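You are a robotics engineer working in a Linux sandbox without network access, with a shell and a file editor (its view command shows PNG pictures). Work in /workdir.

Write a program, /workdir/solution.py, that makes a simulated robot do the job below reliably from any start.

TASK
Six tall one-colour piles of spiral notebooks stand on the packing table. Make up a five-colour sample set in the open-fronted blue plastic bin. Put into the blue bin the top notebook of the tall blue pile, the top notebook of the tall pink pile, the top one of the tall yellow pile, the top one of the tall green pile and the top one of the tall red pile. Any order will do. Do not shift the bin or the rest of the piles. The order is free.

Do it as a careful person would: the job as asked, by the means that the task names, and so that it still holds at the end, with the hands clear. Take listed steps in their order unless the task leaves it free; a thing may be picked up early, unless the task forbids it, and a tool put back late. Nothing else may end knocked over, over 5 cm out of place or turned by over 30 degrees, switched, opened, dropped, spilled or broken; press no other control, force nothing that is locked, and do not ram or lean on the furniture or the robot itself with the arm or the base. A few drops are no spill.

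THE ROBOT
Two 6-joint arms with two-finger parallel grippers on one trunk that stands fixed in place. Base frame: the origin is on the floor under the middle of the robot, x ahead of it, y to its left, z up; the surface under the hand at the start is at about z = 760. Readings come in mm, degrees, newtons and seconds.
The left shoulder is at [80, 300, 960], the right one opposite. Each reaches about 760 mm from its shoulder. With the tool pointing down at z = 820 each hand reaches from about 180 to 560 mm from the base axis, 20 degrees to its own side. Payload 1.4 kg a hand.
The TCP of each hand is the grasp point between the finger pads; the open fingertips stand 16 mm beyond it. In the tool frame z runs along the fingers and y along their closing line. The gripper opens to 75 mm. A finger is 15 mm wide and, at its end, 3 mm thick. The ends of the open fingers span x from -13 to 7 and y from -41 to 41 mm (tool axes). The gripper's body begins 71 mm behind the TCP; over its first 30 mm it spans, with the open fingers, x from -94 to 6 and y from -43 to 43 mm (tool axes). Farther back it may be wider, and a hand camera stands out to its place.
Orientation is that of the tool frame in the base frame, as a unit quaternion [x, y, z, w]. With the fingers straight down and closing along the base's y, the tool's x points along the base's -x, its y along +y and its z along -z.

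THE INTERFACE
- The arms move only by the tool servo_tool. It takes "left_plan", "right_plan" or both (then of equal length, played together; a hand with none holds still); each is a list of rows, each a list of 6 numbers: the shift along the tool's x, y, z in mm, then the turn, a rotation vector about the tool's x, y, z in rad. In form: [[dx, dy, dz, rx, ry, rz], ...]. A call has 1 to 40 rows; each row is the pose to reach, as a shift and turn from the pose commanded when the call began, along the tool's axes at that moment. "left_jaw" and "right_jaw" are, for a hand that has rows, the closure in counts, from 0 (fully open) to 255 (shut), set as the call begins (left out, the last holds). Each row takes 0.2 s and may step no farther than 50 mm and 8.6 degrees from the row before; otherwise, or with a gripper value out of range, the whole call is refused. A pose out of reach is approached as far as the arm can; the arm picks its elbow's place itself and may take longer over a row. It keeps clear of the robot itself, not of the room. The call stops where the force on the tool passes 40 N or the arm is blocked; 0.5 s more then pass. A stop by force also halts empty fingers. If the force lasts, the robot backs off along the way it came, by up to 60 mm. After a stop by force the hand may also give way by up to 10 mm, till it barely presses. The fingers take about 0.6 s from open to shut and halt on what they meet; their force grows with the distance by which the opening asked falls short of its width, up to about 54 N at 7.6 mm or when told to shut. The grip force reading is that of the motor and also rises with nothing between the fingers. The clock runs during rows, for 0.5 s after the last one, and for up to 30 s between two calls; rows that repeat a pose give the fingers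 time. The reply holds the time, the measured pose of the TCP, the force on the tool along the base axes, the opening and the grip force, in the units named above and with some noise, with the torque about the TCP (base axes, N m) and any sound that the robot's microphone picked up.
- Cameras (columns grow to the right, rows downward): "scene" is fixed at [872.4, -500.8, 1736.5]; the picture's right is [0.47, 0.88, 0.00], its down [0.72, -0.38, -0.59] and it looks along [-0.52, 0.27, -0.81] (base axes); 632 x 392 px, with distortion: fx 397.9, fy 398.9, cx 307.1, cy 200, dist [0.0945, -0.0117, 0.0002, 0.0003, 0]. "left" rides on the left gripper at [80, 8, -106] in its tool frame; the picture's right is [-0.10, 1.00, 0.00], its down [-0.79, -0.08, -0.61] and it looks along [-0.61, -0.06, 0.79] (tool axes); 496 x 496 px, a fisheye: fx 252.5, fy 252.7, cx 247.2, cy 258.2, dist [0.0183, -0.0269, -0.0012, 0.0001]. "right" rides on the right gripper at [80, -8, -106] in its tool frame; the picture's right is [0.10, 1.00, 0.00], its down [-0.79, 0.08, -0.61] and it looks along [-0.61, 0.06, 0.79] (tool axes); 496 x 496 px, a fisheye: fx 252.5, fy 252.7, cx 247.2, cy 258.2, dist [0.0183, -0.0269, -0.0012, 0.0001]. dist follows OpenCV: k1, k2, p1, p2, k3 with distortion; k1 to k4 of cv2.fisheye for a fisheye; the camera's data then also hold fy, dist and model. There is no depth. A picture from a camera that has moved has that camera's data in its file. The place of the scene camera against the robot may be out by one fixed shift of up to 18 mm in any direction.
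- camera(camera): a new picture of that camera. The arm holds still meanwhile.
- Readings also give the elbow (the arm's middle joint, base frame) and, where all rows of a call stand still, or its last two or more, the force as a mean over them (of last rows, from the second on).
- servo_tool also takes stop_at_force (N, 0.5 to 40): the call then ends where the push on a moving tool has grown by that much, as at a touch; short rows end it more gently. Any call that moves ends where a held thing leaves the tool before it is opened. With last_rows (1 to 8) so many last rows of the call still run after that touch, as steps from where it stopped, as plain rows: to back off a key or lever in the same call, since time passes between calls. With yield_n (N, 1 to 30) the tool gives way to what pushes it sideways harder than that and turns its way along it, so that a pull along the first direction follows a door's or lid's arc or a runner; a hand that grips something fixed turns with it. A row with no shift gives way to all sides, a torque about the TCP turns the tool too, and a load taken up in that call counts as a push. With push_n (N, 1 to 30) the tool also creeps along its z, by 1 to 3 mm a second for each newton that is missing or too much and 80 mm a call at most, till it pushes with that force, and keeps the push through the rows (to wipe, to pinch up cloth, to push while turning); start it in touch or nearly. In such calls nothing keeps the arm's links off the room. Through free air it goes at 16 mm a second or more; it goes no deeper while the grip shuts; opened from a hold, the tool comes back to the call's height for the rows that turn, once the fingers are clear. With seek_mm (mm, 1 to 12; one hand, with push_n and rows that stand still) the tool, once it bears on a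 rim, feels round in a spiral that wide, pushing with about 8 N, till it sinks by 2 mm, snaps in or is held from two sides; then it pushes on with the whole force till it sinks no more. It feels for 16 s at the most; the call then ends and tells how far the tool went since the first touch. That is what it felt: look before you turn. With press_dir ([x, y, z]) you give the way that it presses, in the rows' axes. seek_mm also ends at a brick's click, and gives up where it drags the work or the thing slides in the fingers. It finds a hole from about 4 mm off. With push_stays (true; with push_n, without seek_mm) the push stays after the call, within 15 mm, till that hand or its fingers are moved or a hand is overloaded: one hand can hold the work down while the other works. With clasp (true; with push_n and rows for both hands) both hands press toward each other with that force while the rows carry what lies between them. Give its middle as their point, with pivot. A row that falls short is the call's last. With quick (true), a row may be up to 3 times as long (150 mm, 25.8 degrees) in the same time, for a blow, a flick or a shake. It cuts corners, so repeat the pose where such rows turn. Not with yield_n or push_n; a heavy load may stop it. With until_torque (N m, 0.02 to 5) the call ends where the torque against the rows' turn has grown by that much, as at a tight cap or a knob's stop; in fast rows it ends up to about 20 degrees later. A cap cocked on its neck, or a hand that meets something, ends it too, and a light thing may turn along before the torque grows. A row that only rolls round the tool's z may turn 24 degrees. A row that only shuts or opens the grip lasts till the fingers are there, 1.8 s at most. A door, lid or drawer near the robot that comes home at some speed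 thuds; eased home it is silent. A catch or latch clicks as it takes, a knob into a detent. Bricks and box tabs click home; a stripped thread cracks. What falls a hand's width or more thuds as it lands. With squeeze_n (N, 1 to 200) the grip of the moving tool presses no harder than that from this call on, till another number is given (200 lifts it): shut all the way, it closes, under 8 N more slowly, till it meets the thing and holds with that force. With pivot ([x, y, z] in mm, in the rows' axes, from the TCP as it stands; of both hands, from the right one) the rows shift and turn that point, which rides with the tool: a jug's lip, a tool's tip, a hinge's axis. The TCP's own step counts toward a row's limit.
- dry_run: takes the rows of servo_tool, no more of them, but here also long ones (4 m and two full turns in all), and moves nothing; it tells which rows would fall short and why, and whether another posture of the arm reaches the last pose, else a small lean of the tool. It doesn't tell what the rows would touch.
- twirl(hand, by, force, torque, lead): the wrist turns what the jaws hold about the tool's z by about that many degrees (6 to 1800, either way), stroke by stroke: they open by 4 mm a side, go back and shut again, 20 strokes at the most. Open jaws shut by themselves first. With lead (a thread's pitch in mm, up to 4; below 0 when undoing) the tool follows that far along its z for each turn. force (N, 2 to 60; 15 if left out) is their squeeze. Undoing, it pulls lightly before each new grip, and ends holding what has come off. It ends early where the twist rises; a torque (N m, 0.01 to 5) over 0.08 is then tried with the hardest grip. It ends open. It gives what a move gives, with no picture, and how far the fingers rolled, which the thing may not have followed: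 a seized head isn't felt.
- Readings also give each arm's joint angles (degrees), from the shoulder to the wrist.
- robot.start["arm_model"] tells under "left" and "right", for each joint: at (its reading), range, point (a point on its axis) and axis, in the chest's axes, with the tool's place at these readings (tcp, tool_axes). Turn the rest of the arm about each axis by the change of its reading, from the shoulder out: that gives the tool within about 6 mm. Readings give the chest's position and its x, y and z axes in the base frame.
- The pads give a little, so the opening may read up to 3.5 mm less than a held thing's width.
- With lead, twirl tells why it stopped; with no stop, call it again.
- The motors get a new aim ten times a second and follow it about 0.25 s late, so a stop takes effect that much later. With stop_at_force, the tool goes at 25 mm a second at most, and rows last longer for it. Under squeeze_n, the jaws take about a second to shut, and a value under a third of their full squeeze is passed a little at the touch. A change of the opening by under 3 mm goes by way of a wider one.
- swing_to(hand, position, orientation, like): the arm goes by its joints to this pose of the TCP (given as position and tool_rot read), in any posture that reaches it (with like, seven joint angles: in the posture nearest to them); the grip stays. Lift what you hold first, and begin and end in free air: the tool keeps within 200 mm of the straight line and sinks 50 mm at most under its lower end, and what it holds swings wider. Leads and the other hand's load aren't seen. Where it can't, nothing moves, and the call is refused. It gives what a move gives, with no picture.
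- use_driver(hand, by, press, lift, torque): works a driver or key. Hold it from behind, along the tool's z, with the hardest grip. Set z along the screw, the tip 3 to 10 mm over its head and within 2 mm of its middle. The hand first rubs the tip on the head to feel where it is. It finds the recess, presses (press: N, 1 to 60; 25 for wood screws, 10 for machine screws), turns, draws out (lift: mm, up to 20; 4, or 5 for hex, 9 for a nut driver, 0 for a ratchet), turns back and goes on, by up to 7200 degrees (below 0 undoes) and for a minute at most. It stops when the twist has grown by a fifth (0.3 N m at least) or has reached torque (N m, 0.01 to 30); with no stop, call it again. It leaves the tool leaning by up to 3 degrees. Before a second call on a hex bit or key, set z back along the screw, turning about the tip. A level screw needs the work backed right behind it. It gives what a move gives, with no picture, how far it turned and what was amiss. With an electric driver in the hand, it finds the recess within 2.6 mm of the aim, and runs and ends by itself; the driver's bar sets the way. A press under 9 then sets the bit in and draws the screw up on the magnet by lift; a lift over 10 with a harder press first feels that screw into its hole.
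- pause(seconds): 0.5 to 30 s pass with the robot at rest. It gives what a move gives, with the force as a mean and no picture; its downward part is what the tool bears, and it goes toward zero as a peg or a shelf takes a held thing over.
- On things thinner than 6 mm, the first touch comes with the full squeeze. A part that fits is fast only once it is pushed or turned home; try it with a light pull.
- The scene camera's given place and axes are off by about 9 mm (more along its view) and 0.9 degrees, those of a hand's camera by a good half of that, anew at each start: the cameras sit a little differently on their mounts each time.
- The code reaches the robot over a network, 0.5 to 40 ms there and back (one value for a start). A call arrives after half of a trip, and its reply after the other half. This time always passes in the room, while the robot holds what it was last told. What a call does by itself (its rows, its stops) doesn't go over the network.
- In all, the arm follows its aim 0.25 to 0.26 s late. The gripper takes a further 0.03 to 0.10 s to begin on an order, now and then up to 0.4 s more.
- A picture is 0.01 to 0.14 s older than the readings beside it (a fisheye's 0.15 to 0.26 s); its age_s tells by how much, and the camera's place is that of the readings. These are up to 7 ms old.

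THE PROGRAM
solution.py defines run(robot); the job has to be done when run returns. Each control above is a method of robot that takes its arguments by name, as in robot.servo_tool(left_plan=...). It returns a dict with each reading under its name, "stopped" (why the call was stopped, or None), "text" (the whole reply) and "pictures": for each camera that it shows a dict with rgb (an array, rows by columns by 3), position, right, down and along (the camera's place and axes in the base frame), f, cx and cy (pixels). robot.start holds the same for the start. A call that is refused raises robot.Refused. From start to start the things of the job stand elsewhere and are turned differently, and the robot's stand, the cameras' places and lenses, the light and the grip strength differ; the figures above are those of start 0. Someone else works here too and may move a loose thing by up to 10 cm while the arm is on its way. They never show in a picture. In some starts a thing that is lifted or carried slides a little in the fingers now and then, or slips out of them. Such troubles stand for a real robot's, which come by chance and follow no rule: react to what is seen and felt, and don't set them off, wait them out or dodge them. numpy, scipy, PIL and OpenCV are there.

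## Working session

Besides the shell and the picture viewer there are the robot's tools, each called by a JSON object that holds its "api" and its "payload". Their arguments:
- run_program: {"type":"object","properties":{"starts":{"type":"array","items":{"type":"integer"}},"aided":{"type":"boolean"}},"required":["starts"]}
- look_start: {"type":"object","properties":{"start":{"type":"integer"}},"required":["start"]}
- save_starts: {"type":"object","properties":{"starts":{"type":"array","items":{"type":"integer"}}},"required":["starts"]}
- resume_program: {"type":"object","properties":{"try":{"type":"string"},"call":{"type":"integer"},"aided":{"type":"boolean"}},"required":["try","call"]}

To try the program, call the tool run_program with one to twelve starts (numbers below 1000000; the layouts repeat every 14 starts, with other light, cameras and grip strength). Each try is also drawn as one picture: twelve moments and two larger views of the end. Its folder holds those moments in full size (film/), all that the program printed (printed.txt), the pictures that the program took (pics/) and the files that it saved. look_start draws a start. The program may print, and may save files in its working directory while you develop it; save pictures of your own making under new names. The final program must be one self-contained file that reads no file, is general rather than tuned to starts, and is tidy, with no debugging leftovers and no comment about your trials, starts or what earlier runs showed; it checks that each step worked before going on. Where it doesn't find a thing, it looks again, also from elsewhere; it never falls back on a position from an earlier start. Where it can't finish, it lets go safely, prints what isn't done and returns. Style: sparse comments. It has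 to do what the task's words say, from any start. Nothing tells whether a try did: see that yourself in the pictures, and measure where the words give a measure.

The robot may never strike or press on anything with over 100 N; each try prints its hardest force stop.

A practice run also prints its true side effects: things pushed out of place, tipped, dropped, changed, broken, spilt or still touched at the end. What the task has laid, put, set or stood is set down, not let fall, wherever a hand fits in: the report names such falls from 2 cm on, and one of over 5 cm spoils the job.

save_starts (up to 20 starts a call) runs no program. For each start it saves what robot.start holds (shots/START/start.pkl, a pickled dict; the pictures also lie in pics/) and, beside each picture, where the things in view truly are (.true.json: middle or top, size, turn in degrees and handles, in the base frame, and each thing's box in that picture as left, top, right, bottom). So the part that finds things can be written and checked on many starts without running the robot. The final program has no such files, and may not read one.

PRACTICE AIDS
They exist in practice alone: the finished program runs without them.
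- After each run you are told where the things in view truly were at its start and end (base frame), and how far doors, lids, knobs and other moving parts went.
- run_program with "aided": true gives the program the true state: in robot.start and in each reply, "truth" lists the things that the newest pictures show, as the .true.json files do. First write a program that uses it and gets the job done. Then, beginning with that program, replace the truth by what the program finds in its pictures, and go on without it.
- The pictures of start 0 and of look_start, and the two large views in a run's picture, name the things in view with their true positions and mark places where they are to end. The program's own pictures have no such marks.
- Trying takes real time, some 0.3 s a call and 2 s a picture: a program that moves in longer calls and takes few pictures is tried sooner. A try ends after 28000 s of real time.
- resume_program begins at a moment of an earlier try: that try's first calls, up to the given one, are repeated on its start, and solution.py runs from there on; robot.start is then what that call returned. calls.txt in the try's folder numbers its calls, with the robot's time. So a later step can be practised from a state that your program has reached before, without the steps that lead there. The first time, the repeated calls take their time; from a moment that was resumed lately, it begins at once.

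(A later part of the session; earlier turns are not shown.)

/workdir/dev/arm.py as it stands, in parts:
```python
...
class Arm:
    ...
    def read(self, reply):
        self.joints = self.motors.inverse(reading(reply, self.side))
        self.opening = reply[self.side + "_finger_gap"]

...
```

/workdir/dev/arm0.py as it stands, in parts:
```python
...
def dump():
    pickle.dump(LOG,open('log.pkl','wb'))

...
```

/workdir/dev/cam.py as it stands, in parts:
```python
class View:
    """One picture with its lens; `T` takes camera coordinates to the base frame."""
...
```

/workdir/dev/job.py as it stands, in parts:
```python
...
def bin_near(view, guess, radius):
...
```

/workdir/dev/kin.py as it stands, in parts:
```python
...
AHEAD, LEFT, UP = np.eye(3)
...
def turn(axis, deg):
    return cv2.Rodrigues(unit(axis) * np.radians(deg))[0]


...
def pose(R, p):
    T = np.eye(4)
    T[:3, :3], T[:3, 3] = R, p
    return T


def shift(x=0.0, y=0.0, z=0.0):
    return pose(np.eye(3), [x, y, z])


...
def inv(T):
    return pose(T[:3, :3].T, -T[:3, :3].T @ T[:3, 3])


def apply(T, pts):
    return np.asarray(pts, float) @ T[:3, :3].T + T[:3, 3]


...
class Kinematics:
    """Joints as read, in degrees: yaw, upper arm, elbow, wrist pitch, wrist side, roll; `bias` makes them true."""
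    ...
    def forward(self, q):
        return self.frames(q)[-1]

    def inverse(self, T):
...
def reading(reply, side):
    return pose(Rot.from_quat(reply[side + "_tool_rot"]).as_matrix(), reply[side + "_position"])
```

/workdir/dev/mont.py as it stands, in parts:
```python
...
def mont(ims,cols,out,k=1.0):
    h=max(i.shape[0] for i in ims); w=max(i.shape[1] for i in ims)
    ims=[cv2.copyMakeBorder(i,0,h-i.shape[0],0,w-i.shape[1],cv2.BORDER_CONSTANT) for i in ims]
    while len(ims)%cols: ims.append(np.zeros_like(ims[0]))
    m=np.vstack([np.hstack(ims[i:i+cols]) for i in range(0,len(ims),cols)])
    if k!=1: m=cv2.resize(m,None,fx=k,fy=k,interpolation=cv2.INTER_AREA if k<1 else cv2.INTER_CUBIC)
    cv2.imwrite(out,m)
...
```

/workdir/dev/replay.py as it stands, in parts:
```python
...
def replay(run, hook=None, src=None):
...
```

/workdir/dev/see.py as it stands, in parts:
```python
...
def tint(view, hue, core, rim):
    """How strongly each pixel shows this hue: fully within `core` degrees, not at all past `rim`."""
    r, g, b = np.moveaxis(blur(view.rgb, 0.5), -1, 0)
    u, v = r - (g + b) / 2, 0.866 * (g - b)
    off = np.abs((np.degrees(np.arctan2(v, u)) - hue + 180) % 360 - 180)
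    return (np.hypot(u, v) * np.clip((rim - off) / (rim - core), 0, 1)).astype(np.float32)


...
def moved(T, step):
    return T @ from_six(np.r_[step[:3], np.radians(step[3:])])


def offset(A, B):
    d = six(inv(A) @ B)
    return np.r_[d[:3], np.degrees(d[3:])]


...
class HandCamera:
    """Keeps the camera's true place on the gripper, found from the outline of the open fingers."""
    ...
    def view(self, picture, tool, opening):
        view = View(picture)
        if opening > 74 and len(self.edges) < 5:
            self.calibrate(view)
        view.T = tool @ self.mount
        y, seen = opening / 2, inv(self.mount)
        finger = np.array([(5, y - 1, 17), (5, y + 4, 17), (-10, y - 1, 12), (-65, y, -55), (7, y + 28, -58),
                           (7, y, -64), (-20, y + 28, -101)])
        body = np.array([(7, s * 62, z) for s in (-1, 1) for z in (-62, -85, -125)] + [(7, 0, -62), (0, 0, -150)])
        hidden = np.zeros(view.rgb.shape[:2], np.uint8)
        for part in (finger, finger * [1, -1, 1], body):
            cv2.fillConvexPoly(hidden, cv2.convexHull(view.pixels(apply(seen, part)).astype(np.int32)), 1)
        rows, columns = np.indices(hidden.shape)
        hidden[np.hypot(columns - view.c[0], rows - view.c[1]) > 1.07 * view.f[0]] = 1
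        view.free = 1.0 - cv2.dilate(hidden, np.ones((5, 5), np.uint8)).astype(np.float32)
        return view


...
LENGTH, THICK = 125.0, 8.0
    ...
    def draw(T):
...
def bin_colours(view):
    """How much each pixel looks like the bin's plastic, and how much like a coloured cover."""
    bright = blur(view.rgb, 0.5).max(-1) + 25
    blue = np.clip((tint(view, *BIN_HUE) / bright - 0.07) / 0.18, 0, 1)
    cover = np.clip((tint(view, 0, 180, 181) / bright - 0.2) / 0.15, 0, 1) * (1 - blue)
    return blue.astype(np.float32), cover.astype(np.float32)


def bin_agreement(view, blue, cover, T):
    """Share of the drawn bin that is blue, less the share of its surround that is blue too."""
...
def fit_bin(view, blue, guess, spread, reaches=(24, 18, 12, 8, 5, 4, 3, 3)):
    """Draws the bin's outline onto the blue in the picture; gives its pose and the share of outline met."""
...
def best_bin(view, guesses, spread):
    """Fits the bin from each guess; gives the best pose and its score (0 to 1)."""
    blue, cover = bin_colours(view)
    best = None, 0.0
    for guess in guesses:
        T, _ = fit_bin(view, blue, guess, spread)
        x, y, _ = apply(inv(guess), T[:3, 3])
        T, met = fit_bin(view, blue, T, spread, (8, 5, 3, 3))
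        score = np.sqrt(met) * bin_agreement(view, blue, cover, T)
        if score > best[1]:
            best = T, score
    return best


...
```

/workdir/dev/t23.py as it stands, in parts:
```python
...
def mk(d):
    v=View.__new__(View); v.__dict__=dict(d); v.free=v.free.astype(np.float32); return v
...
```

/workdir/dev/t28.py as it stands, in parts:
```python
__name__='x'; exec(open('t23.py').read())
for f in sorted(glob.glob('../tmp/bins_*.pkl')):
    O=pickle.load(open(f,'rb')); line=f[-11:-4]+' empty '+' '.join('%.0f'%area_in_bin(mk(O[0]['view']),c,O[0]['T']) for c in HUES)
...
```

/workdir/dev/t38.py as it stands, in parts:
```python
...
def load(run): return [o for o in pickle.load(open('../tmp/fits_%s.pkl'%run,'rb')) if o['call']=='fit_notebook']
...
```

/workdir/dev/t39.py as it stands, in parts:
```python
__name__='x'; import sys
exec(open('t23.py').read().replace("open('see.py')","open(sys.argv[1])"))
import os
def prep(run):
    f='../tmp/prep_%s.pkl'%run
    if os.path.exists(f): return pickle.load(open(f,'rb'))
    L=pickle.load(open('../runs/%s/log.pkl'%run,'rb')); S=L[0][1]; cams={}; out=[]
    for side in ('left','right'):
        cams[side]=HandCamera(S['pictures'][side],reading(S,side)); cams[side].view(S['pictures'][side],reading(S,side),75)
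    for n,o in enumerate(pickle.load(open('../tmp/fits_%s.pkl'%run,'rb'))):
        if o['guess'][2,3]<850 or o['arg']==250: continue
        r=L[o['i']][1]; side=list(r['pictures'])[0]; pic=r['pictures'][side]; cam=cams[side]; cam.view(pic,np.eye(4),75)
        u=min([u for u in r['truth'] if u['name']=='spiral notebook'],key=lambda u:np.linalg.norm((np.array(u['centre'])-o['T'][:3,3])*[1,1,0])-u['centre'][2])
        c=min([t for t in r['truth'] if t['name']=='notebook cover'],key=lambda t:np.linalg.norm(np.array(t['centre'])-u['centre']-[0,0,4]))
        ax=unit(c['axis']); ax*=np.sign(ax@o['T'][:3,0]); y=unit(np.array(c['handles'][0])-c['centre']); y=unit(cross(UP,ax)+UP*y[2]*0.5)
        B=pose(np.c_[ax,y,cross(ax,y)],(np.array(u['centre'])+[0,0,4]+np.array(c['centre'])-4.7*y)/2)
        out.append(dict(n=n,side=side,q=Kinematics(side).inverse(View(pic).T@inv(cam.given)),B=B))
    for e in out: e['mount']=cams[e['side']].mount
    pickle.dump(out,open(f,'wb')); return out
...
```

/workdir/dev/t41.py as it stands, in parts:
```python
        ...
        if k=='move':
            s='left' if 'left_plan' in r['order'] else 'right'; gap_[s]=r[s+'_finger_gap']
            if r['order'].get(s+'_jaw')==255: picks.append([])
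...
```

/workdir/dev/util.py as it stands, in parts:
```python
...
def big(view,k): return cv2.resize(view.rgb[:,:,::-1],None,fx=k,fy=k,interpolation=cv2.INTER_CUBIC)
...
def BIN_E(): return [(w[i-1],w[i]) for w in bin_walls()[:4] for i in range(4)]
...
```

View /tmp/m.png

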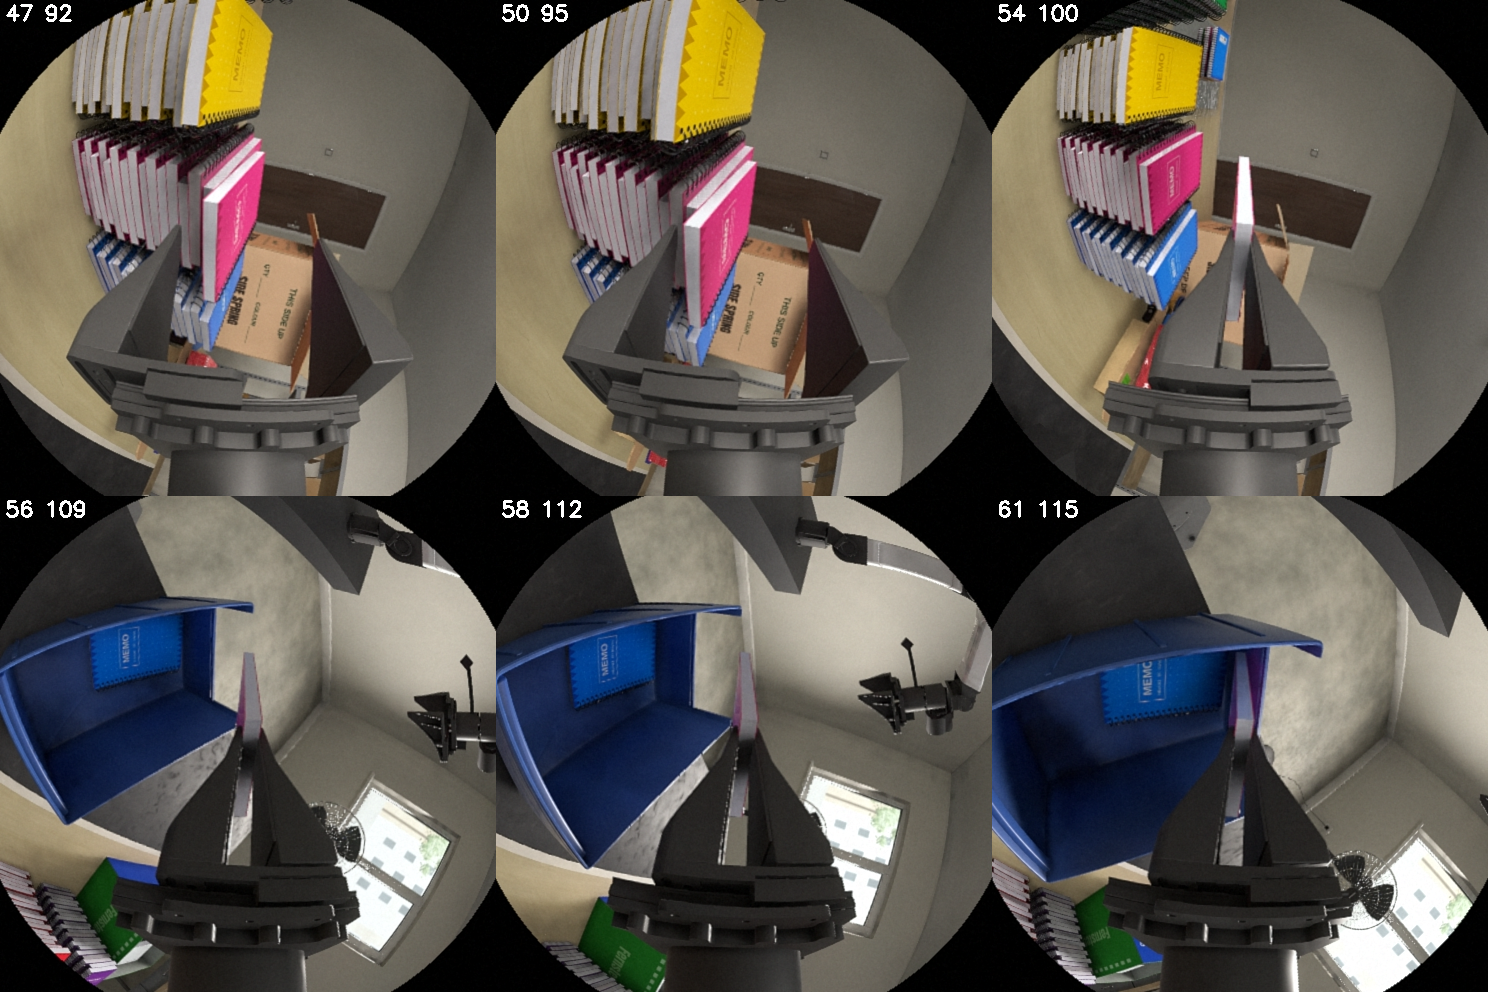

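```bash
cd /workdir/dev; cat replay.py; cat t23.py | head -30; python3 - <<'E'
import glob,re,numpy as np
np.set_printoptions(precision=1,suppress=True,linewidth=200)
for d in sorted(glob.glob('/workdir/runs/013*')):
    L=open(d+'/notes.txt').read().split('\n'); out=[]
    for i,l in enumerate(L):
        if l.startswith('deepest'):
            b=[x for x in L[:i] if x.startswith('bin ')][-1]; v=np.array(re.search(r'\[(.*)\]',b).group(1).split(),float)
            dd=np.array(re.search(r'\[(.*)\]',l).group(1).split(),float)
            out.append('%s %3.0f %3.0f %3.0f %4.1f° d%3.0f'%(b[4:8],*v[:3],np.linalg.norm(v[3:]),dd[2]))
    print(d[-3:],' | '.join(out))
E
```

```text
import pickle,glob,sys,os
def replay(run, hook=None, src=None):
    d=glob.glob('/workdir/runs/%s*'%run)[0]; L=pickle.load(open(d+'/log.pkl','rb'))
    code=open(src or d+'/solution.py').read(); G={}
    os.chdir('/workdir/tmp'); exec(code,G); G['note']=lambda *a:None
    class R:
        start=L[0][1]; Refused=RuntimeError; i=0
        def nxt(s,k):
            s.i+=1
            if s.i>=len(L) or L[s.i][0]!=k: raise EOFError(s.i)
            return L[s.i][1]
        def servo_tool(s,**k): return s.nxt('move')
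        def camera(s,**k): return s.nxt('look')
    r=R()
    if hook: hook(G,r)
    try: G['_run'](G['Spy'](r))
    except Exception as e: print('end',repr(e))
    os.chdir('/workdir/dev'); return G,L
if __name__=='__main__':
  for run in sys.argv[1:]:
    obs=[]
    def hook(G,r):
        last={}
        look=G['Arm'].look
        def l2(s):
            v=look(s); v.tool=s.now.copy(); v.side=s.side; v.i=r.i; return v
        G['Arm'].look=l2
        for name in ('fit_notebook','fit_bin'):
            def wrap(f,name):
                def g(view,c,guess,*a):
                    T,sc=f(view,c,guess,*a)
                    if hasattr(view,'tool'): obs.append(dict(i=view.i,side=view.side,tool=view.tool,what=c if name=='fit_notebook' else 'bin',guess=guess,T=T,score=sc,mount=G['inv'](view.tool)@view.T,free=view.free>0.5))
                    return T,sc
                return g
            G[name]=wrap(G[name],name)
    replay(run,hook); pickle.dump(obs,open('/workdir/tmp/obs_%s.pkl'%run,'wb')); print(run,len(obs))
import sys,glob
exec(open('kin.py').read()+open('cam.py').read()+open('see.py').read()+open('plan.py').read()+open('arm.py').read()+open('job.py').read()+open('util.py').read())
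def mk(d):
    v=View.__new__(View); v.__dict__=dict(d); v.free=v.free.astype(np.float32); return v
if __name__=='__main__':
  for f in sorted(glob.glob('../tmp/fits_*.pkl'))[int(sys.argv[1])::2]:
    line=f[-12:-4]
    for o in pickle.load(open(f,'rb')):
        kind='L' if o['guess'][2,3]<850 else 'O' if o['arg']==250 else 'A' if o['call']=='notebook_near' else 'f'
        if kind in 'LO': continue
        T,s=globals()[o['call']](mk(o['view']),o['colour'],o['guess'],o['arg']); d=np.linalg.norm(apply(T,NEAR_EDGE)-apply(o['T'],NEAR_EDGE))
        line+=(' |'+o['colour'][0] if kind=='A' else '')+' %2.0f'%(100*s)+('(%2.0f,%.0fmm)'%(100*o['score'],d) if d>1.5 or abs(s-o['score'])>0.04 else '')
    print(line)
101 0.89   2  -4   0  2.4° d -0 | 0.89   0   1  -2  1.5° d  1 | 0.84   0   1  -3  2.0° d-10 | 0.82  -0   1  -2  1.7° d -7 | 0.77   1   2  -2  0.9° d -3
103 0.91   4  -1   3  1.8° d -0 | 0.92   0   2  -2  0.8° d -2 | 0.83   0   2  -4  1.1° d  0 | 0.83   2   2  -2  1.2° d -6 | 0.81   3   2  -2  1.3° d -3
104 0.93  -0  -1  -2  3.5° d -4 | 0.88   0  -1  -4  3.7° d  0 | 0.84   1  -2   1  2.1° d  4 | 0.84  -0   0   1  1.1° d  3 | 0.78  -0  -1  -0  1.2° d  4
105 0.88   4   0  -1  1.8° d  1 | 0.88   4  -0  -3  0.5° d  5 | 0.81   5   0  -5  0.3° d  7 | 0.79   4   0  -4  0.4° d  4 | 0.81   2  -2  -2  0.2° d  7
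106 0.93   2   0  -0  1.3° d  1 | 0.91   0   1  -1  1.2° d  2 | 0.85  -0   2   1  0.5° d  4 | 0.84  -0   1  -1  2.7° d  1 | 0.79  -0   1  -0  0.8° d  4
107 0.91  -1  -0   3  2.2° d -4 | 0.89   0  -1   5  1.6° d  2 | 0.86  -4  -0   4  0.4° d  2 | 0.83  -1   0   3  4.0° d -0 | 0.67  -3   1   1  0.3° d  1
108 0.75  -6   2   6  1.0° d -1 | 0.87   1   0  -1  0.8° d -2 | 0.79   1   1  -1  0.5° d -3 | 0.80   1   1  -2  0.6° d -0 | 0.71   0  -0   0  1.0° d -1
110 0.90  -3   3   4  2.4° d  5 | 0.90  -1   2   5  1.5° d -1 | 0.84  -1   2   5  1.3° d  4 | 0.80   2   1   3  5.2° d -4 | 0.68  -2   1   5  0.7° d -1
111 0.77   2   1   4  1.8° d -2 | 0.76   1  -0   4  1.6° d  2 | 0.72   1   0   2  0.9° d  2 | 0.71   3   0   4  2.1° d -4 | 0.69   2  -1   2  2.2° d -4
112 0.86  -2   3   2  2.6° d -2 | 0.83  24   6  -6  2.1° d 12 | 0.82  -2   3   3  1.6° d -1 | 0.79  -3   0   2  0.5° d -2 | 0.62   5   2  -3  7.1° d  8
113 0.90  -2   1   2  2.5° d -4 | 0.90  -3   0   2  0.7° d -2 | 0.83  -3  -0   2  0.4° d  4 | 0.79   1  -2  -1  3.6° d -3 | 0.69  -2   0  -1  1.2° d  0
114 0.76   2   2   1  2.2° d -0 | 0.74   1   0   2  1.7° d -1 | 0.71   1  -2   2  3.4° d -2 | 0.72   1  -1   3  2.7° d -3 | 0.70   1  -0   3  1.6° d  2
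```

```bash
cd /workdir/dev; cat > t42.py <<'E'
import sys,pickle
from replay import replay
for run in sys.argv[1:]:
    obs=[]
    def hook(G,r):
        f=G['bin_near']
        def g(view,guess,radius):
            T,s=f(view,guess,radius)
            tr=[u for u in r.last.get('truth',[]) if u['name']=='parts bin']
            obs.append(dict(i=r.i,view=dict(view.__dict__,free=view.free>0.5),guess=guess,radius=radius,T=T,score=s,truth=tr[0] if tr else None,side=list(r.last['pictures'])[0])); return T,s
        G['bin_near']=g
        n=r.nxt
        def nxt(k):
            r.last=n(k); return r.last
        r.nxt=nxt
    replay(run,hook); pickle.dump(obs,open('/workdir/tmp/bins_%s.pkl'%run,'wb')); print(run,len(obs))
E
nproc; (python3 t42.py 013_start112 013_start101 013_start103 013_start104 013_start105 013_start106 & python3 t42.py 013_start107 013_start108 013_start110 013_start111 013_start113 013_start114; wait)
cat > t43.py <<'E'
__name__='x'; exec(open('t23.py').read())
O=pickle.load(open('../tmp/bins_013_start112.pkl','rb')); ims=[]
for o in O:
    if o['i'] in (56,58,61) or o is O[-2]:
        v=mk(o['view']); im=big(v,1); draw(im,v,o['T'],BIN_E(),(0,255,0)); draw(im,v,o['guess'],BIN_E(),(0,0,255)); b,c=bin_colours(v)
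        ims+=[im,(np.dstack([b,b,c])*255*(0.5+0.5*v.free[...,None])).astype(np.uint8)]
mont(ims,4,'/tmp/m.png',0.9)
E
python3 t43.py
```

```text
2
All five notebooks lie in the bin.
013_start107 17
All five notebooks lie in the bin.
013_start108 16
All five notebooks lie in the bin.
013_start110 17
All five notebooks lie in the bin.
013_start111 16
All five notebooks lie in the bin.
013_start113 17
All five notebooks lie in the bin.
013_start114 16
All five notebooks lie in the bin.
013_start112 17
All five notebooks lie in the bin.
013_start101 17
All five notebooks lie in the bin.
013_start103 17
red: the left arm stopped: stopped in row 8 (left hand): the held thing left the tool; the commanded pose is now the measured one
red: the notebook does not show in the bin
red: the left arm stopped: stopped in row 8 (left hand): the held thing left the tool; the commanded pose is now the measured one
red: the notebook does not show in the bin
All five notebooks lie in the bin.
013_start104 23
All five notebooks lie in the bin.
013_start105 16
All five notebooks lie in the bin.
013_start106 17
```

View /tmp/m.png

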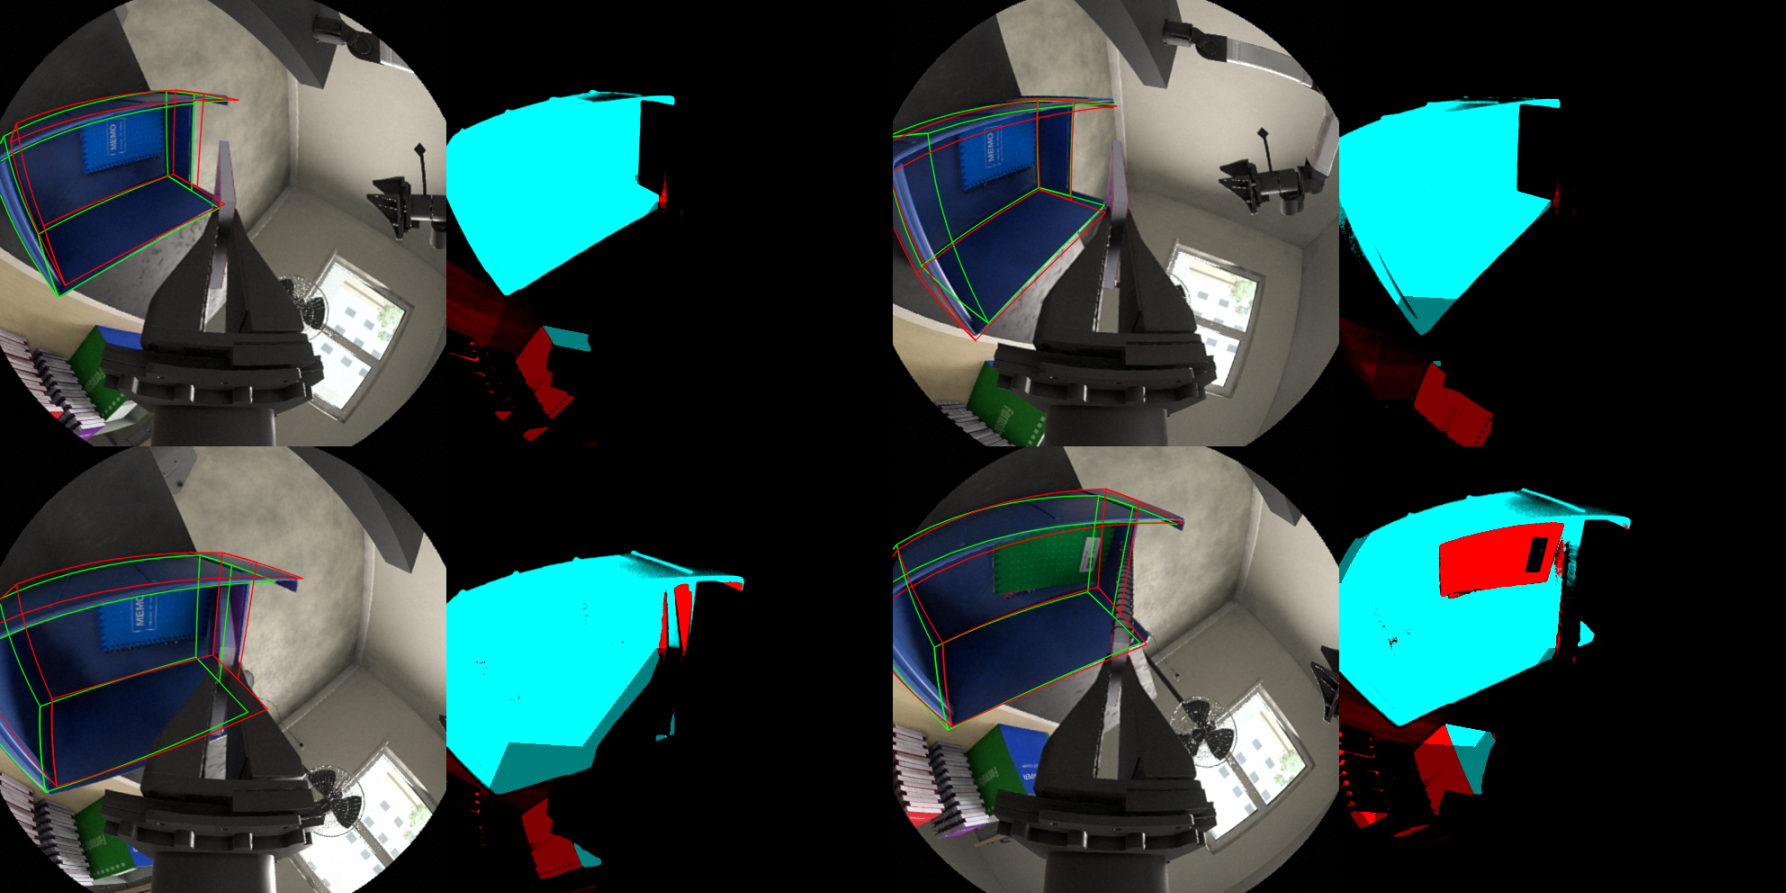

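```bash
cd /workdir/dev; cp see.py seeD.py; python3 - <<'E'
s=open('see.py').read()
s=s.replace('''        hidden = np.zeros(view.rgb.shape[:2], np.uint8)
        for part in (finger, finger * [1, -1, 1], body):
''','''        pinched = np.array([(x, s * half, z) for x, half, z in ((30, 6, 0), (-70, 6, 0), (70, 9, 135)) for s in (-1, 1)])
        hidden = np.zeros(view.rgb.shape[:2], np.uint8)
        for part in [finger, finger * [1, -1, 1], body] + [pinched] * (opening < 2 * THICK):
''')
s=s.replace('''    cover = np.clip((tint(view, 0, 180, 181) / bright - 0.2) / 0.15, 0, 1) * (1 - blue)
    return blue.astype(np.float32), cover.astype(np.float32)''','''    disc = cv2.getStructuringElement(cv2.MORPH_ELLIPSE, (11, 11) if view.fisheye else (3, 3))
    blue = cv2.morphologyEx(blue.astype(np.float32), cv2.MORPH_CLOSE, disc)
    cover = np.clip((tint(view, 0, 180, 181) / bright - 0.2) / 0.15, 0, 1) * (1 - blue)
    return blue, cover.astype(np.float32)''')
s=s.replace('''        x, y, _ = apply(inv(guess), T[:3, 3])
''','')
open('see.py','w').write(s)
E
cat > t44.py <<'E'
__name__='x'; import sys
exec(open('t23.py').read().replace("open('see.py')","open(sys.argv[1])"))
def prep(run):
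    import os
    f='../tmp/bprep_%s.pkl'%run
    if os.path.exists(f): return pickle.load(open(f,'rb'))
    L=pickle.load(open('../runs/%s/log.pkl'%run,'rb')); S=L[0][1]; cams={}; O=pickle.load(open('../tmp/bins_%s.pkl'%run,'rb')); by={o['i']:o for o in O}; gap_={'left':75,'right':75}
    for side in gap_:
        cams[side]=HandCamera(S['pictures'][side],reading(S,side)); cams[side].view(S['pictures'][side],reading(S,side),75)
    for i,(k,r) in enumerate(L):
        if k=='move':
            for s in gap_: gap_[s]=r[s+'_finger_gap']
        elif k=='look' and 'scene' not in r['pictures']:
            s=list(r['pictures'])[0]; cams[s].view(r['pictures'][s],np.eye(4),gap_[s])
            if i in by: by[i].update(pic=r['pictures'][s],mount=cams[s].mount,opening=gap_[s],q=Kinematics(s).inverse(View(r['pictures'][s]).T@inv(cams[s].given)),camT=by[i]['view']['T']); del by[i]['view']
    pickle.dump(O,open(f,'wb')); return O
ALL=[]
for f in sorted(glob.glob('../tmp/bins_*.pkl'))[int(sys.argv[2])::2]:
    run=f[12:-4]; O=prep(run); line=run[-3:]
    for o in O:
        c=HandCamera.__new__(HandCamera); c.mount=o['mount']; c.edges=[0]*5
        v=c.view(o['pic'],o['camT']@inv(o['mount']),o['opening'])
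        T,s=bin_near(v,o['guess'],o['radius']); o['rel']=inv(v.T)@T; o['s']=s
    for side in ('left','right'):
        E=[o for o in O if o['side']==side]; K=Kinematics(side)
        if not E: continue
        def res(x): return np.array([offset(pose(turn(UP,o['truth']['yaw']+90),o['truth']['centre'][:2]+[760])@shift(0,0,60),shift(*x[9:12])@K.forward(o['q']+x[:6])@moved(o['mount'],np.r_[0,0,0,x[6:9]])@o['rel']@shift(0,0,60)) for o in E])
        x=least_squares(lambda x:np.r_[(res(x)/[2,2,2,1,1,1]).ravel(),x/([3]*6+[0.6]*3+[3]*3)],np.zeros(12),loss='soft_l1').x; R=res(x)
        line+=' ||'+' '.join('%d%s%.0f/%.0f'%(100*o['s'],':*'[o['radius']==0],np.linalg.norm(r[:3]),np.linalg.norm(r[3:])) for o,r in zip(E,R))
        ALL+=[(np.linalg.norm(r[:3]),np.linalg.norm(r[3:]),o['s']) for o,r in zip(E,R)]
    print(line)
A=np.array(ALL); print('mean %.2f %.2f %.3f'%tuple(A.mean(0)),'max',A.max(0),'min score %.2f'%A[:,2].min())
E
for v in seeD.py see.py; do (python3 t44.py $v 0 > /tmp/a.txt & python3 t44.py $v 1 > /tmp/b.txt; wait); cat /tmp/a.txt /tmp/b.txt; done
```

```text
Traceback (most recent call last):
  File "/workdir/dev/t44.py", line 23, in <module>
    T,s=bin_near(v,o['guess'],o['radius']); o['rel']=inv(v.T)@T; o['s']=s
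                              ~^^^^^^^^^^
KeyError: 'radius'
Traceback (most recent call last):
  File "/workdir/dev/t44.py", line 23, in <module>
    T,s=bin_near(v,o['guess'],o['radius']); o['rel']=inv(v.T)@T; o['s']=s
                              ~^^^^^^^^^^
KeyError: 'radius'
Traceback (most recent call last):
  File "/workdir/dev/t44.py", line 23, in <module>
    T,s=bin_near(v,o['guess'],o['radius']); o['rel']=inv(v.T)@T; o['s']=s
                              ~^^^^^^^^^^
KeyError: 'radius'
Traceback (most recent call last):
  File "/workdir/dev/t44.py", line 23, in <module>
    T,s=bin_near(v,o['guess'],o['radius']); o['rel']=inv(v.T)@T; o['s']=s
                              ~^^^^^^^^^^
KeyError: 'radius'
```

```bash
cd /workdir/dev; rm -f ../tmp/bprep_*; ls ../tmp/bins_*; sed -i "s/bins_\*.pkl/bins_013*.pkl/" t44.py; for v in seeD.py see.py; do (python3 t44.py $v 0 > /tmp/a.txt & python3 t44.py $v 1 > /tmp/b.txt; wait); cat /tmp/a.txt /tmp/b.txt; done
```

```text
../tmp/bins_009_start0.pkl
../tmp/bins_010_start12.pkl
../tmp/bins_010_start13.pkl
../tmp/bins_010_start2.pkl
../tmp/bins_010_start5.pkl
../tmp/bins_010_start6.pkl
../tmp/bins_010_start8.pkl
../tmp/bins_010_start9.pkl
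../tmp/bins_013_start101.pkl
../tmp/bins_013_start103.pkl
../tmp/bins_013_start104.pkl
../tmp/bins_013_start105.pkl
../tmp/bins_013_start106.pkl
../tmp/bins_013_start107.pkl
../tmp/bins_013_start108.pkl
../tmp/bins_013_start110.pkl
../tmp/bins_013_start111.pkl
../tmp/bins_013_start112.pkl
../tmp/bins_013_start113.pkl
../tmp/bins_013_start114.pkl
101 ||93:1/0 87:1/1 89*2/1 88:0/0 77:2/1 84*2/1 86:1/0 80:1/1 82*2/1 85:1/1 77:1/1 76*2/0 84:0/1 ||97:3/1 88:2/2 88*4/0 93:1/1
104 ||86:1/1 76:2/2 84*1/1 84:2/2 79:1/0 84*1/1 84:2/1 84:1/0 84:1/1 84:2/1 84:1/2 86:1/1 89:6/2 79:1/2 78*1/1 83:1/1 ||86:2/2 84:1/1 92*2/2 87:4/4 85:1/1 88*4/4 85:4/3
106 ||84:1/0 80:0/0 84*1/1 84:2/0 78:3/3 83*2/0 84:1/1 79:0/1 78*1/1 82:2/0 ||90:2/0 89:1/1 93*1/1 90:2/0 87:0/0 90*1/1 84:2/0
108 ||89:2/1 79:7/2 74*2/2 89:1/1 84:1/1 87*1/0 83:2/1 73:1/0 78*0/0 80:1/1 76:1/0 80*1/0 82:1/1 80:1/2 70*1/1 77:3/2
111 ||85:5/4 81:1/1 76*1/1 81:2/2 81:1/1 76*3/1 80:3/1 79:0/0 71*2/1 77:2/1 78:2/2 70*4/1 69:6/2 80:1/1 69*2/3 79:2/1
113 ||82:2/1 78:0/2 78*4/1 75:2/1 72:2/2 69*3/3 72:2/1 ||91:2/1 88:1/2 89*4/1 86:2/0 85:3/1 89*2/1 83:2/0 82:2/1 83*1/1 82:1/0
mean 1.79 1.13 0.828 max [6.8 4.2 1. ] min score 0.69
103 ||92:1/1 89:2/0 91*3/1 87:1/0 82:3/1 83*3/1 86:1/0 84:2/1 82*2/2 86:2/1 84:2/1 81*2/2 85:1/1 ||87:2/3 88:1/0 91*3/1 88:1/1
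105 ||90:2/0 83:3/0 87*2/1 89:2/1 84:1/0 87*2/1 81:1/0 77:2/0 81*4/0 81:1/1 74:2/0 79*3/0 81:1/0 77:1/0 80*2/0 81:1/0
107 ||82:2/3 74:1/1 82*3/3 75:2/3 63:1/3 67*3/3 73:3/2 ||91:3/0 89:1/2 91*5/1 87:2/1 89:2/1 89*4/0 84:2/1 86:2/1 85*3/1 83:3/1
110 ||78:2/1 74:2/2 79*4/3 76:2/2 72:2/3 67*3/2 75:3/2 ||89:1/1 90:2/1 89*5/1 86:4/3 91:2/1 89*4/0 83:5/3 87:2/1 83*4/0 81:5/3
112 ||77:21/7 82:1/1 86*0/3 74:21/7 87:2/1 74*14/5 82*12/5 78:2/3 77:3/1 82*0/2 71:17/6 82:4/1 78*2/1 74:15/6 73:3/1 61*1/6 72:3/1
114 ||81:6/3 84:1/1 76*3/2 84:1/2 82:1/0 73*1/1 80:1/2 79:1/0 70*3/3 76:2/1 78:1/0 71*3/3 76:1/1 75:2/0 70*2/2 76:1/2
mean 3.06 1.62 0.815 max [21.5  7.2  0.9] min score 0.62
101 ||92:1/1 93:1/1 93*3/1 88:0/0 87:5/3 90*2/1 86:0/1 86:1/1 87*3/1 85:1/0 84:2/1 84*2/2 83:0/0 ||97:3/1 94:2/2 91*4/0 93:1/1
104 ||85:1/1 84:2/2 88*1/1 83:2/1 84:1/1 88*1/1 84:2/1 82:1/1 84:1/1 83:2/1 82:1/1 86:1/1 89:7/3 82:2/2 81*1/1 83:1/0 ||86:2/2 87:1/1 93*2/3 87:4/4 89:1/1 89*4/4 85:4/3
106 ||85:1/0 86:0/0 89*1/1 84:2/1 87:4/4 88*2/1 84:1/1 83:0/1 82*0/0 82:2/0 ||90:1/1 91:1/1 94*1/1 89:2/1 89:1/1 92*1/1 84:2/1
108 ||90:2/1 95:1/1 78*3/2 89:1/1 92:1/1 90*1/1 83:2/1 87:0/1 85*1/0 81:1/1 87:1/1 87*1/1 83:2/1 85:1/2 81*5/1 78:2/2
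111 ||84:6/4 86:2/1 80*2/1 81:2/1 87:1/1 81*2/1 81:2/1 85:1/1 75*3/1 77:2/1 82:1/1 74*4/1 68:7/2 84:3/1 72*2/2 79:2/1
113 ||82:2/1 84:2/2 82*4/1 75:2/1 78:1/2 72*3/3 72:2/1 ||91:3/1 95:1/1 92*2/1 86:2/0 92:2/1 92*2/1 83:2/0 89:2/1 86*1/1 82:1/0
mean 1.87 1.19 0.858 max [6.9 4.2 1. ] min score 0.69
103 ||92:2/1 92:2/1 93*4/2 86:1/0 86:5/2 85*3/1 85:1/0 86:2/1 85*2/3 86:2/1 86:2/1 85*2/2 86:2/1 ||88:2/2 95:1/0 95*3/1 88:2/1
105 ||90:2/0 94:8/2 87*1/1 90:2/0 90:2/1 92*2/1 83:1/1 84:3/1 86*3/0 82:2/1 86:3/1 87*3/1 81:2/1 83:1/0 86*1/1 82:2/1
107 ||82:2/2 81:4/1 87*4/2 77:3/3 67:3/2 75*3/3 75:2/2 ||91:4/1 96:3/0 93*4/1 87:2/1 92:2/0 91*4/0 84:2/1 89:2/1 89*3/1 83:2/1
110 ||78:2/1 83:5/2 82*5/3 74:2/2 78:5/3 73*3/3 76:2/2 ||89:1/1 91:2/1 92*4/1 86:5/2 94:2/1 93*5/0 82:5/3 89:2/1 88*5/0 82:5/2
112 ||76:22/7 91:2/1 88*3/5 71:20/7 87:2/1 71*14/5 84*5/0 78:4/4 80:4/1 86*1/3 69:17/6 84:4/1 79*10/3 72:15/6 77:3/1 69*1/6 72:2/1
114 ||81:5/3 91:1/1 77*3/2 84:1/1 84:1/0 77*1/2 80:1/1 83:2/0 74*3/3 75:3/1 81:1/0 75*3/3 78:1/1 79:2/0 74*2/1 76:1/2
mean 3.42 1.61 0.840 max [22.2  6.7  1. ] min score 0.67
```

```bash
cd /workdir/dev; cat > t45.py <<'E'
__name__='x'; import sys
exec(open('t23.py').read())
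O=pickle.load(open('../tmp/bprep_013_start%s.pkl'%sys.argv[1],'rb')); ims=[]
for n in map(int,sys.argv[2:]):
    o=O[n]; c=HandCamera.__new__(HandCamera); c.mount=o['mount']; c.edges=[0]*5
    v=c.view(o['pic'],o['camT']@inv(o['mount']),o['opening']); T,s=bin_near(v,o['guess'],o['radius'])
    im=big(v,1); draw(im,v,T,BIN_E(),(0,255,0)); b,c=bin_colours(v); m=(np.dstack([b,b,c])*255*(0.5+0.5*v.free[...,None])).astype(np.uint8); draw(m,v,T,BIN_E(),(0,0,255))
    ims+=[im[:400],m[:400]]
mont(ims,4,'/tmp/m.png',0.9)
E
python3 t45.py 112 0 3 5 12
```

```text
(no output)
```

View /tmp/m.png

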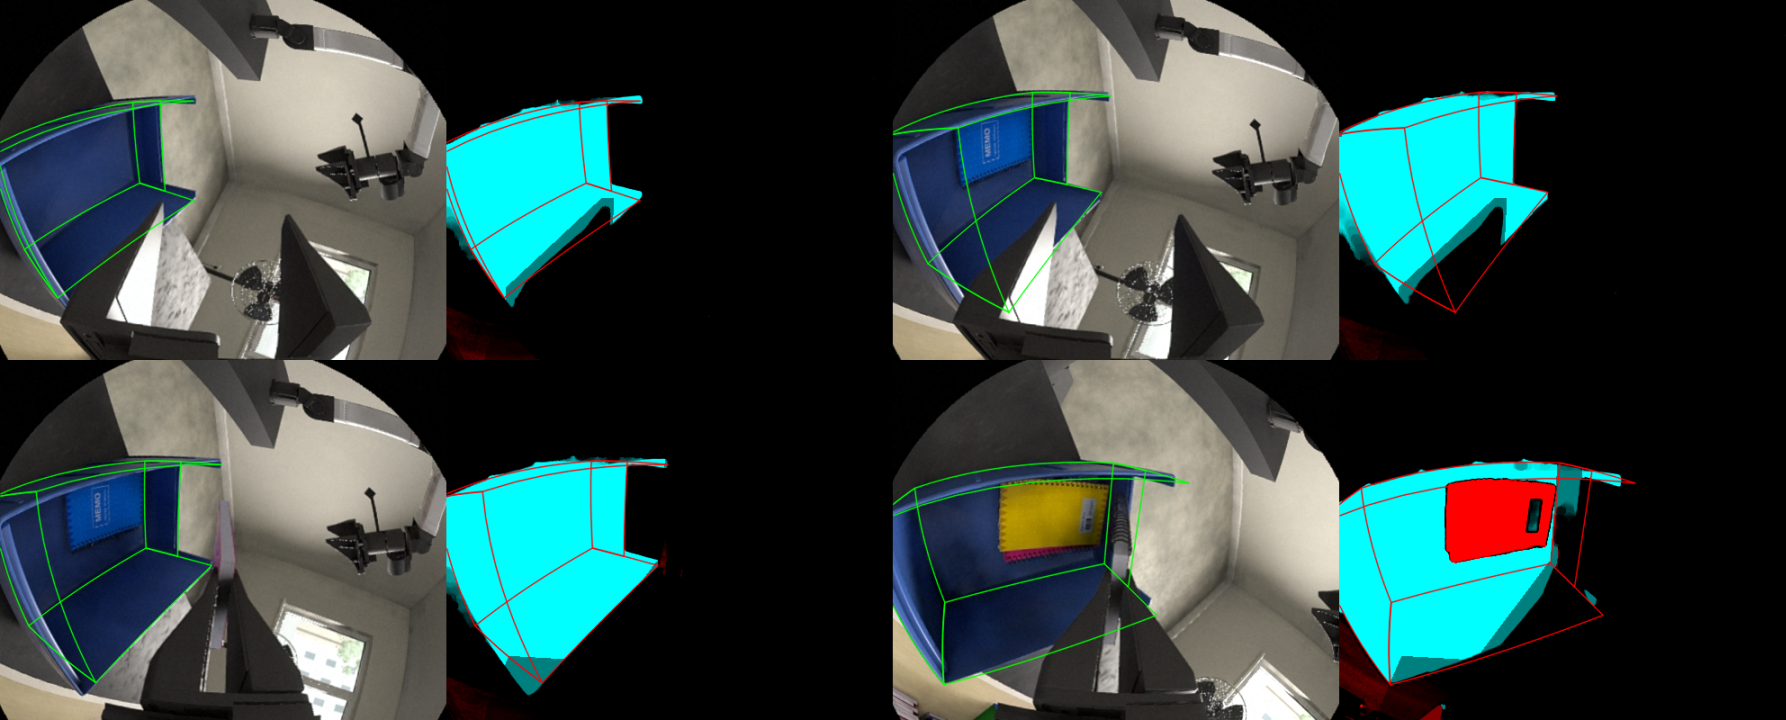

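```bash
cd /workdir/dev; python3 - <<'E'
s=open('t44.py').read()
s=s.replace("        ALL+=","        for o in E: o['cons']=inv(shift(*x[9:12])@K.forward(o['q']+x[:6])@moved(o['mount'],np.r_[0,0,0,x[6:9]]))@pose(turn(UP,o['truth']['yaw']+90),o['truth']['centre'][:2]+[760])\n        if len(sys.argv)>3: pickle.dump([o.get('cons') for o in O],open('../tmp/cons_%s.pkl'%run,'wb'))\n        ALL+=")
open('t44.py','w').write(s)
s=open('t45.py').read()
s=s.replace("    ims+=","    C=v.T@pickle.load(open('../tmp/cons_013_start%s.pkl'%sys.argv[1],'rb'))[n]; im=big(v,1); draw(im,v,C,BIN_E(),(0,255,0)); print(offset(C,T),offset(C,o['guess']),s,best_bin(v,[C],[30, 30, 12, 3, 3, 10])[1],offset(C,best_bin(v,[C],[30, 30, 12, 3, 3, 10])[0]))\n    ims+=")
open('t45.py','w').write(s)
E
(python3 t44.py see.py 0 s > /tmp/a.txt & python3 t44.py see.py 1 s > /tmp/b.txt; wait); python3 t45.py 112 0 3 5 12
```

```text
[-17.1   2.7 -18.8   2.    5.7  -2.8] [ -2.7 -15.7   7.5  -3.3   2.2  -2.1] 0.7636417871255933 0.7605611512510324 [-17.3   3.  -19.    2.3   5.8  -2.9]
[-13.4  -1.   -0.9   0.4  -6.3  -2.1] [ 1.2  7.1  2.2  1.2  1.5 -1.5] 0.7199265536190793 0.7190194841212759 [-13.4  -0.9  -0.8   0.5  -6.4  -2.1]
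[-10.    1.8  -3.7   2.   -3.2  -3.8] [ 3.2  3.   1.6  0.5  0.7 -1. ] 0.7122084997720576 0.7148970611510559 [-10.    1.8  -3.7   2.   -3.2  -3.8]
[-7.3 -0.9  9.3 -0.5  3.1  0.3] [ 1.7 -0.2 -0.2 -0.9  0.8  0.5] 0.7937219954860205 0.7892400268952982 [-7.  -0.9  9.5 -0.5  2.7  0.3]
```

View /tmp/m.png

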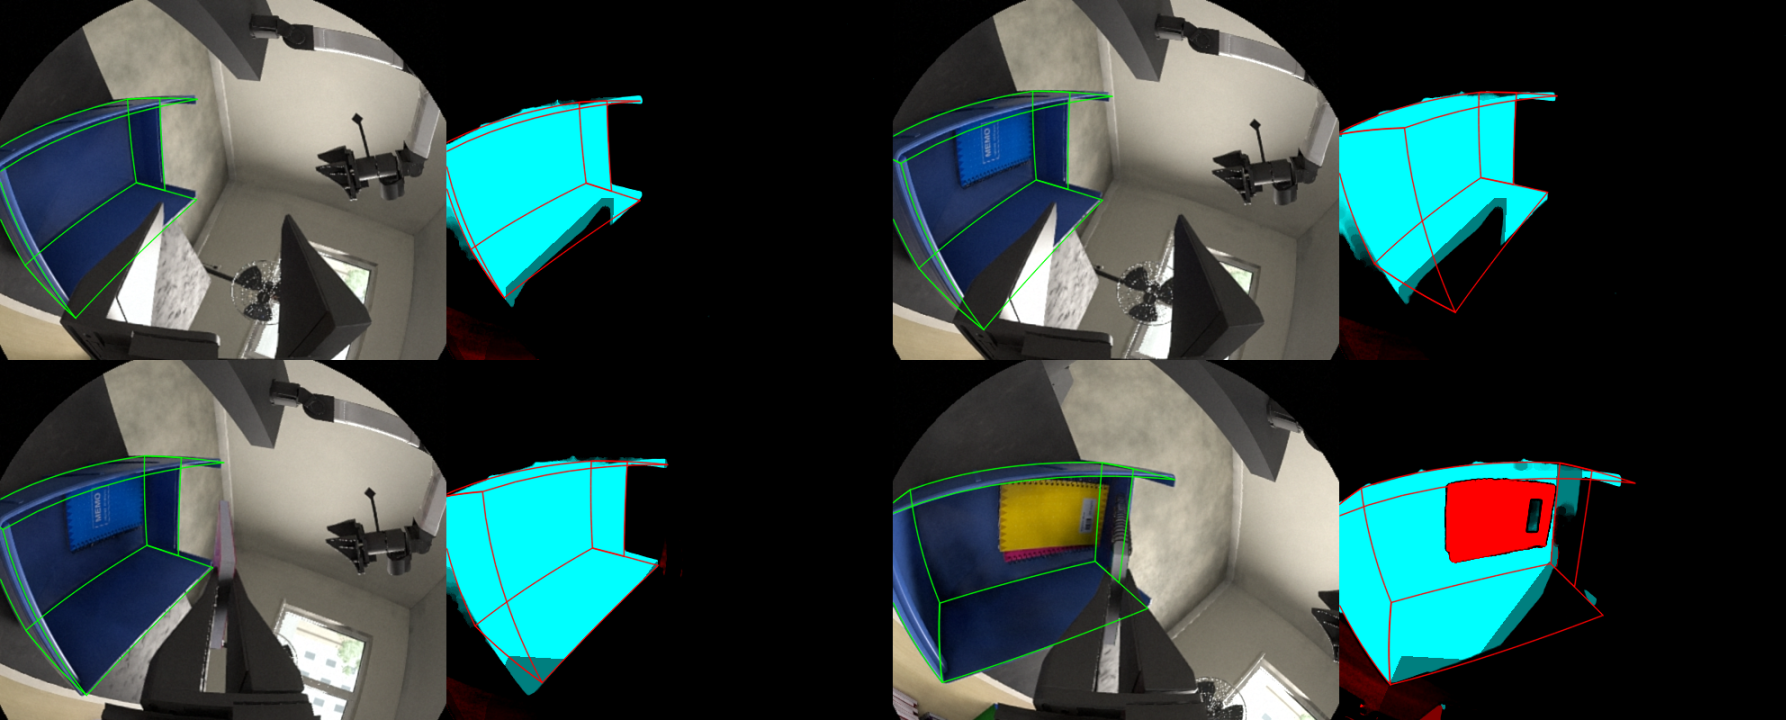

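```bash
cd /workdir/dev; python3 - <<'E'
s=open('t44.py').read()
s=s.replace("T,s=bin_near(v,o['guess'],o['radius']);","T,s=bin_near(v,o['guess'],o['radius'])\n        if o['side'] in seen: T,s=VAR(v,o,T,s)\n        seen.add(o['side']);").replace("line=run[-3:]","line=run[-3:]; seen=set()")
s=s.replace("ALL=[]\n","""ALL=[]
import os
SP=eval(os.environ.get('SP','None'))
def VAR(v,o,T,s):
    if SP is None: return T,s
    blue,cover=bin_colours(v); T2,met=fit_bin(v,blue,o['guess'],SP,(12,8,5,4,3,3))
    return T2,np.sqrt(met)*bin_agreement(v,blue,cover,T2)
""")
s=s.replace("        T,s=bin_near(v,o['guess'],o['radius'])\n","        T,s=bin_near(v,o['guess'],o['radius']) if o['side'] not in seen or SP is None else (0,0)\n")
s=s.replace("    print(line)\n","    if max(a[0] for a in ALL[-len(O):])>7: print(line)\n")
open('t44.py','w').write(s)
E
for sp in "[4,4,3,0.5,0.5,1]" "[2,2,2,0.25,0.25,0.5]" "[10,10,3,0.3,0.3,3]"; do export SP=$sp; echo $sp; (python3 t44.py see.py 0 > /tmp/a.txt & python3 t44.py see.py 1 > /tmp/b.txt; wait); cat /tmp/a.txt /tmp/b.txt; done
```

```text
[4,4,3,0.5,0.5,1]
mean 1.58 0.71 0.852 max [5.2 3.8 1. ] min score 0.68
112 ||76:21/7 44:13/3 85*3/2 64:3/3 71:3/1 64*7/2 74*12/3 58:25/1 77:5/0 84*3/2 65:2/0 67:2/1 82*3/2 68:5/0 70:3/0 70*3/1 66:3/2
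mean 2.78 0.88 0.820 max [24.7  6.6  1. ] min score 0.44
[2,2,2,0.25,0.25,0.5]
mean 1.51 0.71 0.850 max [5.  3.8 1. ] min score 0.68
112 ||76:22/6 41:15/2 87*3/2 60:2/2 48:10/2 62*1/1 68*13/4 53:17/0 77:5/0 84*4/2 64:2/0 54:4/1 83*4/1 66:4/1 50:7/1 70*4/1 57:5/3
114 ||81:4/3 60:11/2 75*2/1 83:1/0 84:0/0 76*2/0 79:1/0 83:1/0 73*2/0 75:1/0 81:0/0 74*2/0 74:1/0 79:1/0 71*1/0 75:0/0
mean 2.76 0.91 0.806 max [21.8  6.4  1. ] min score 0.42
[10,10,3,0.3,0.3,3]
mean 1.60 0.73 0.852 max [5.1 3.8 1. ] min score 0.67
112 ||76:21/6 44:13/2 87*3/2 62:4/3 77:2/1 65*9/2 73*12/3 58:25/1 76:5/0 83*3/2 63:4/0 73:2/0 83*3/1 67:6/1 75:3/1 70*3/1 70:2/1
mean 2.82 0.90 0.821 max [25.   6.5  1. ] min score 0.44
```

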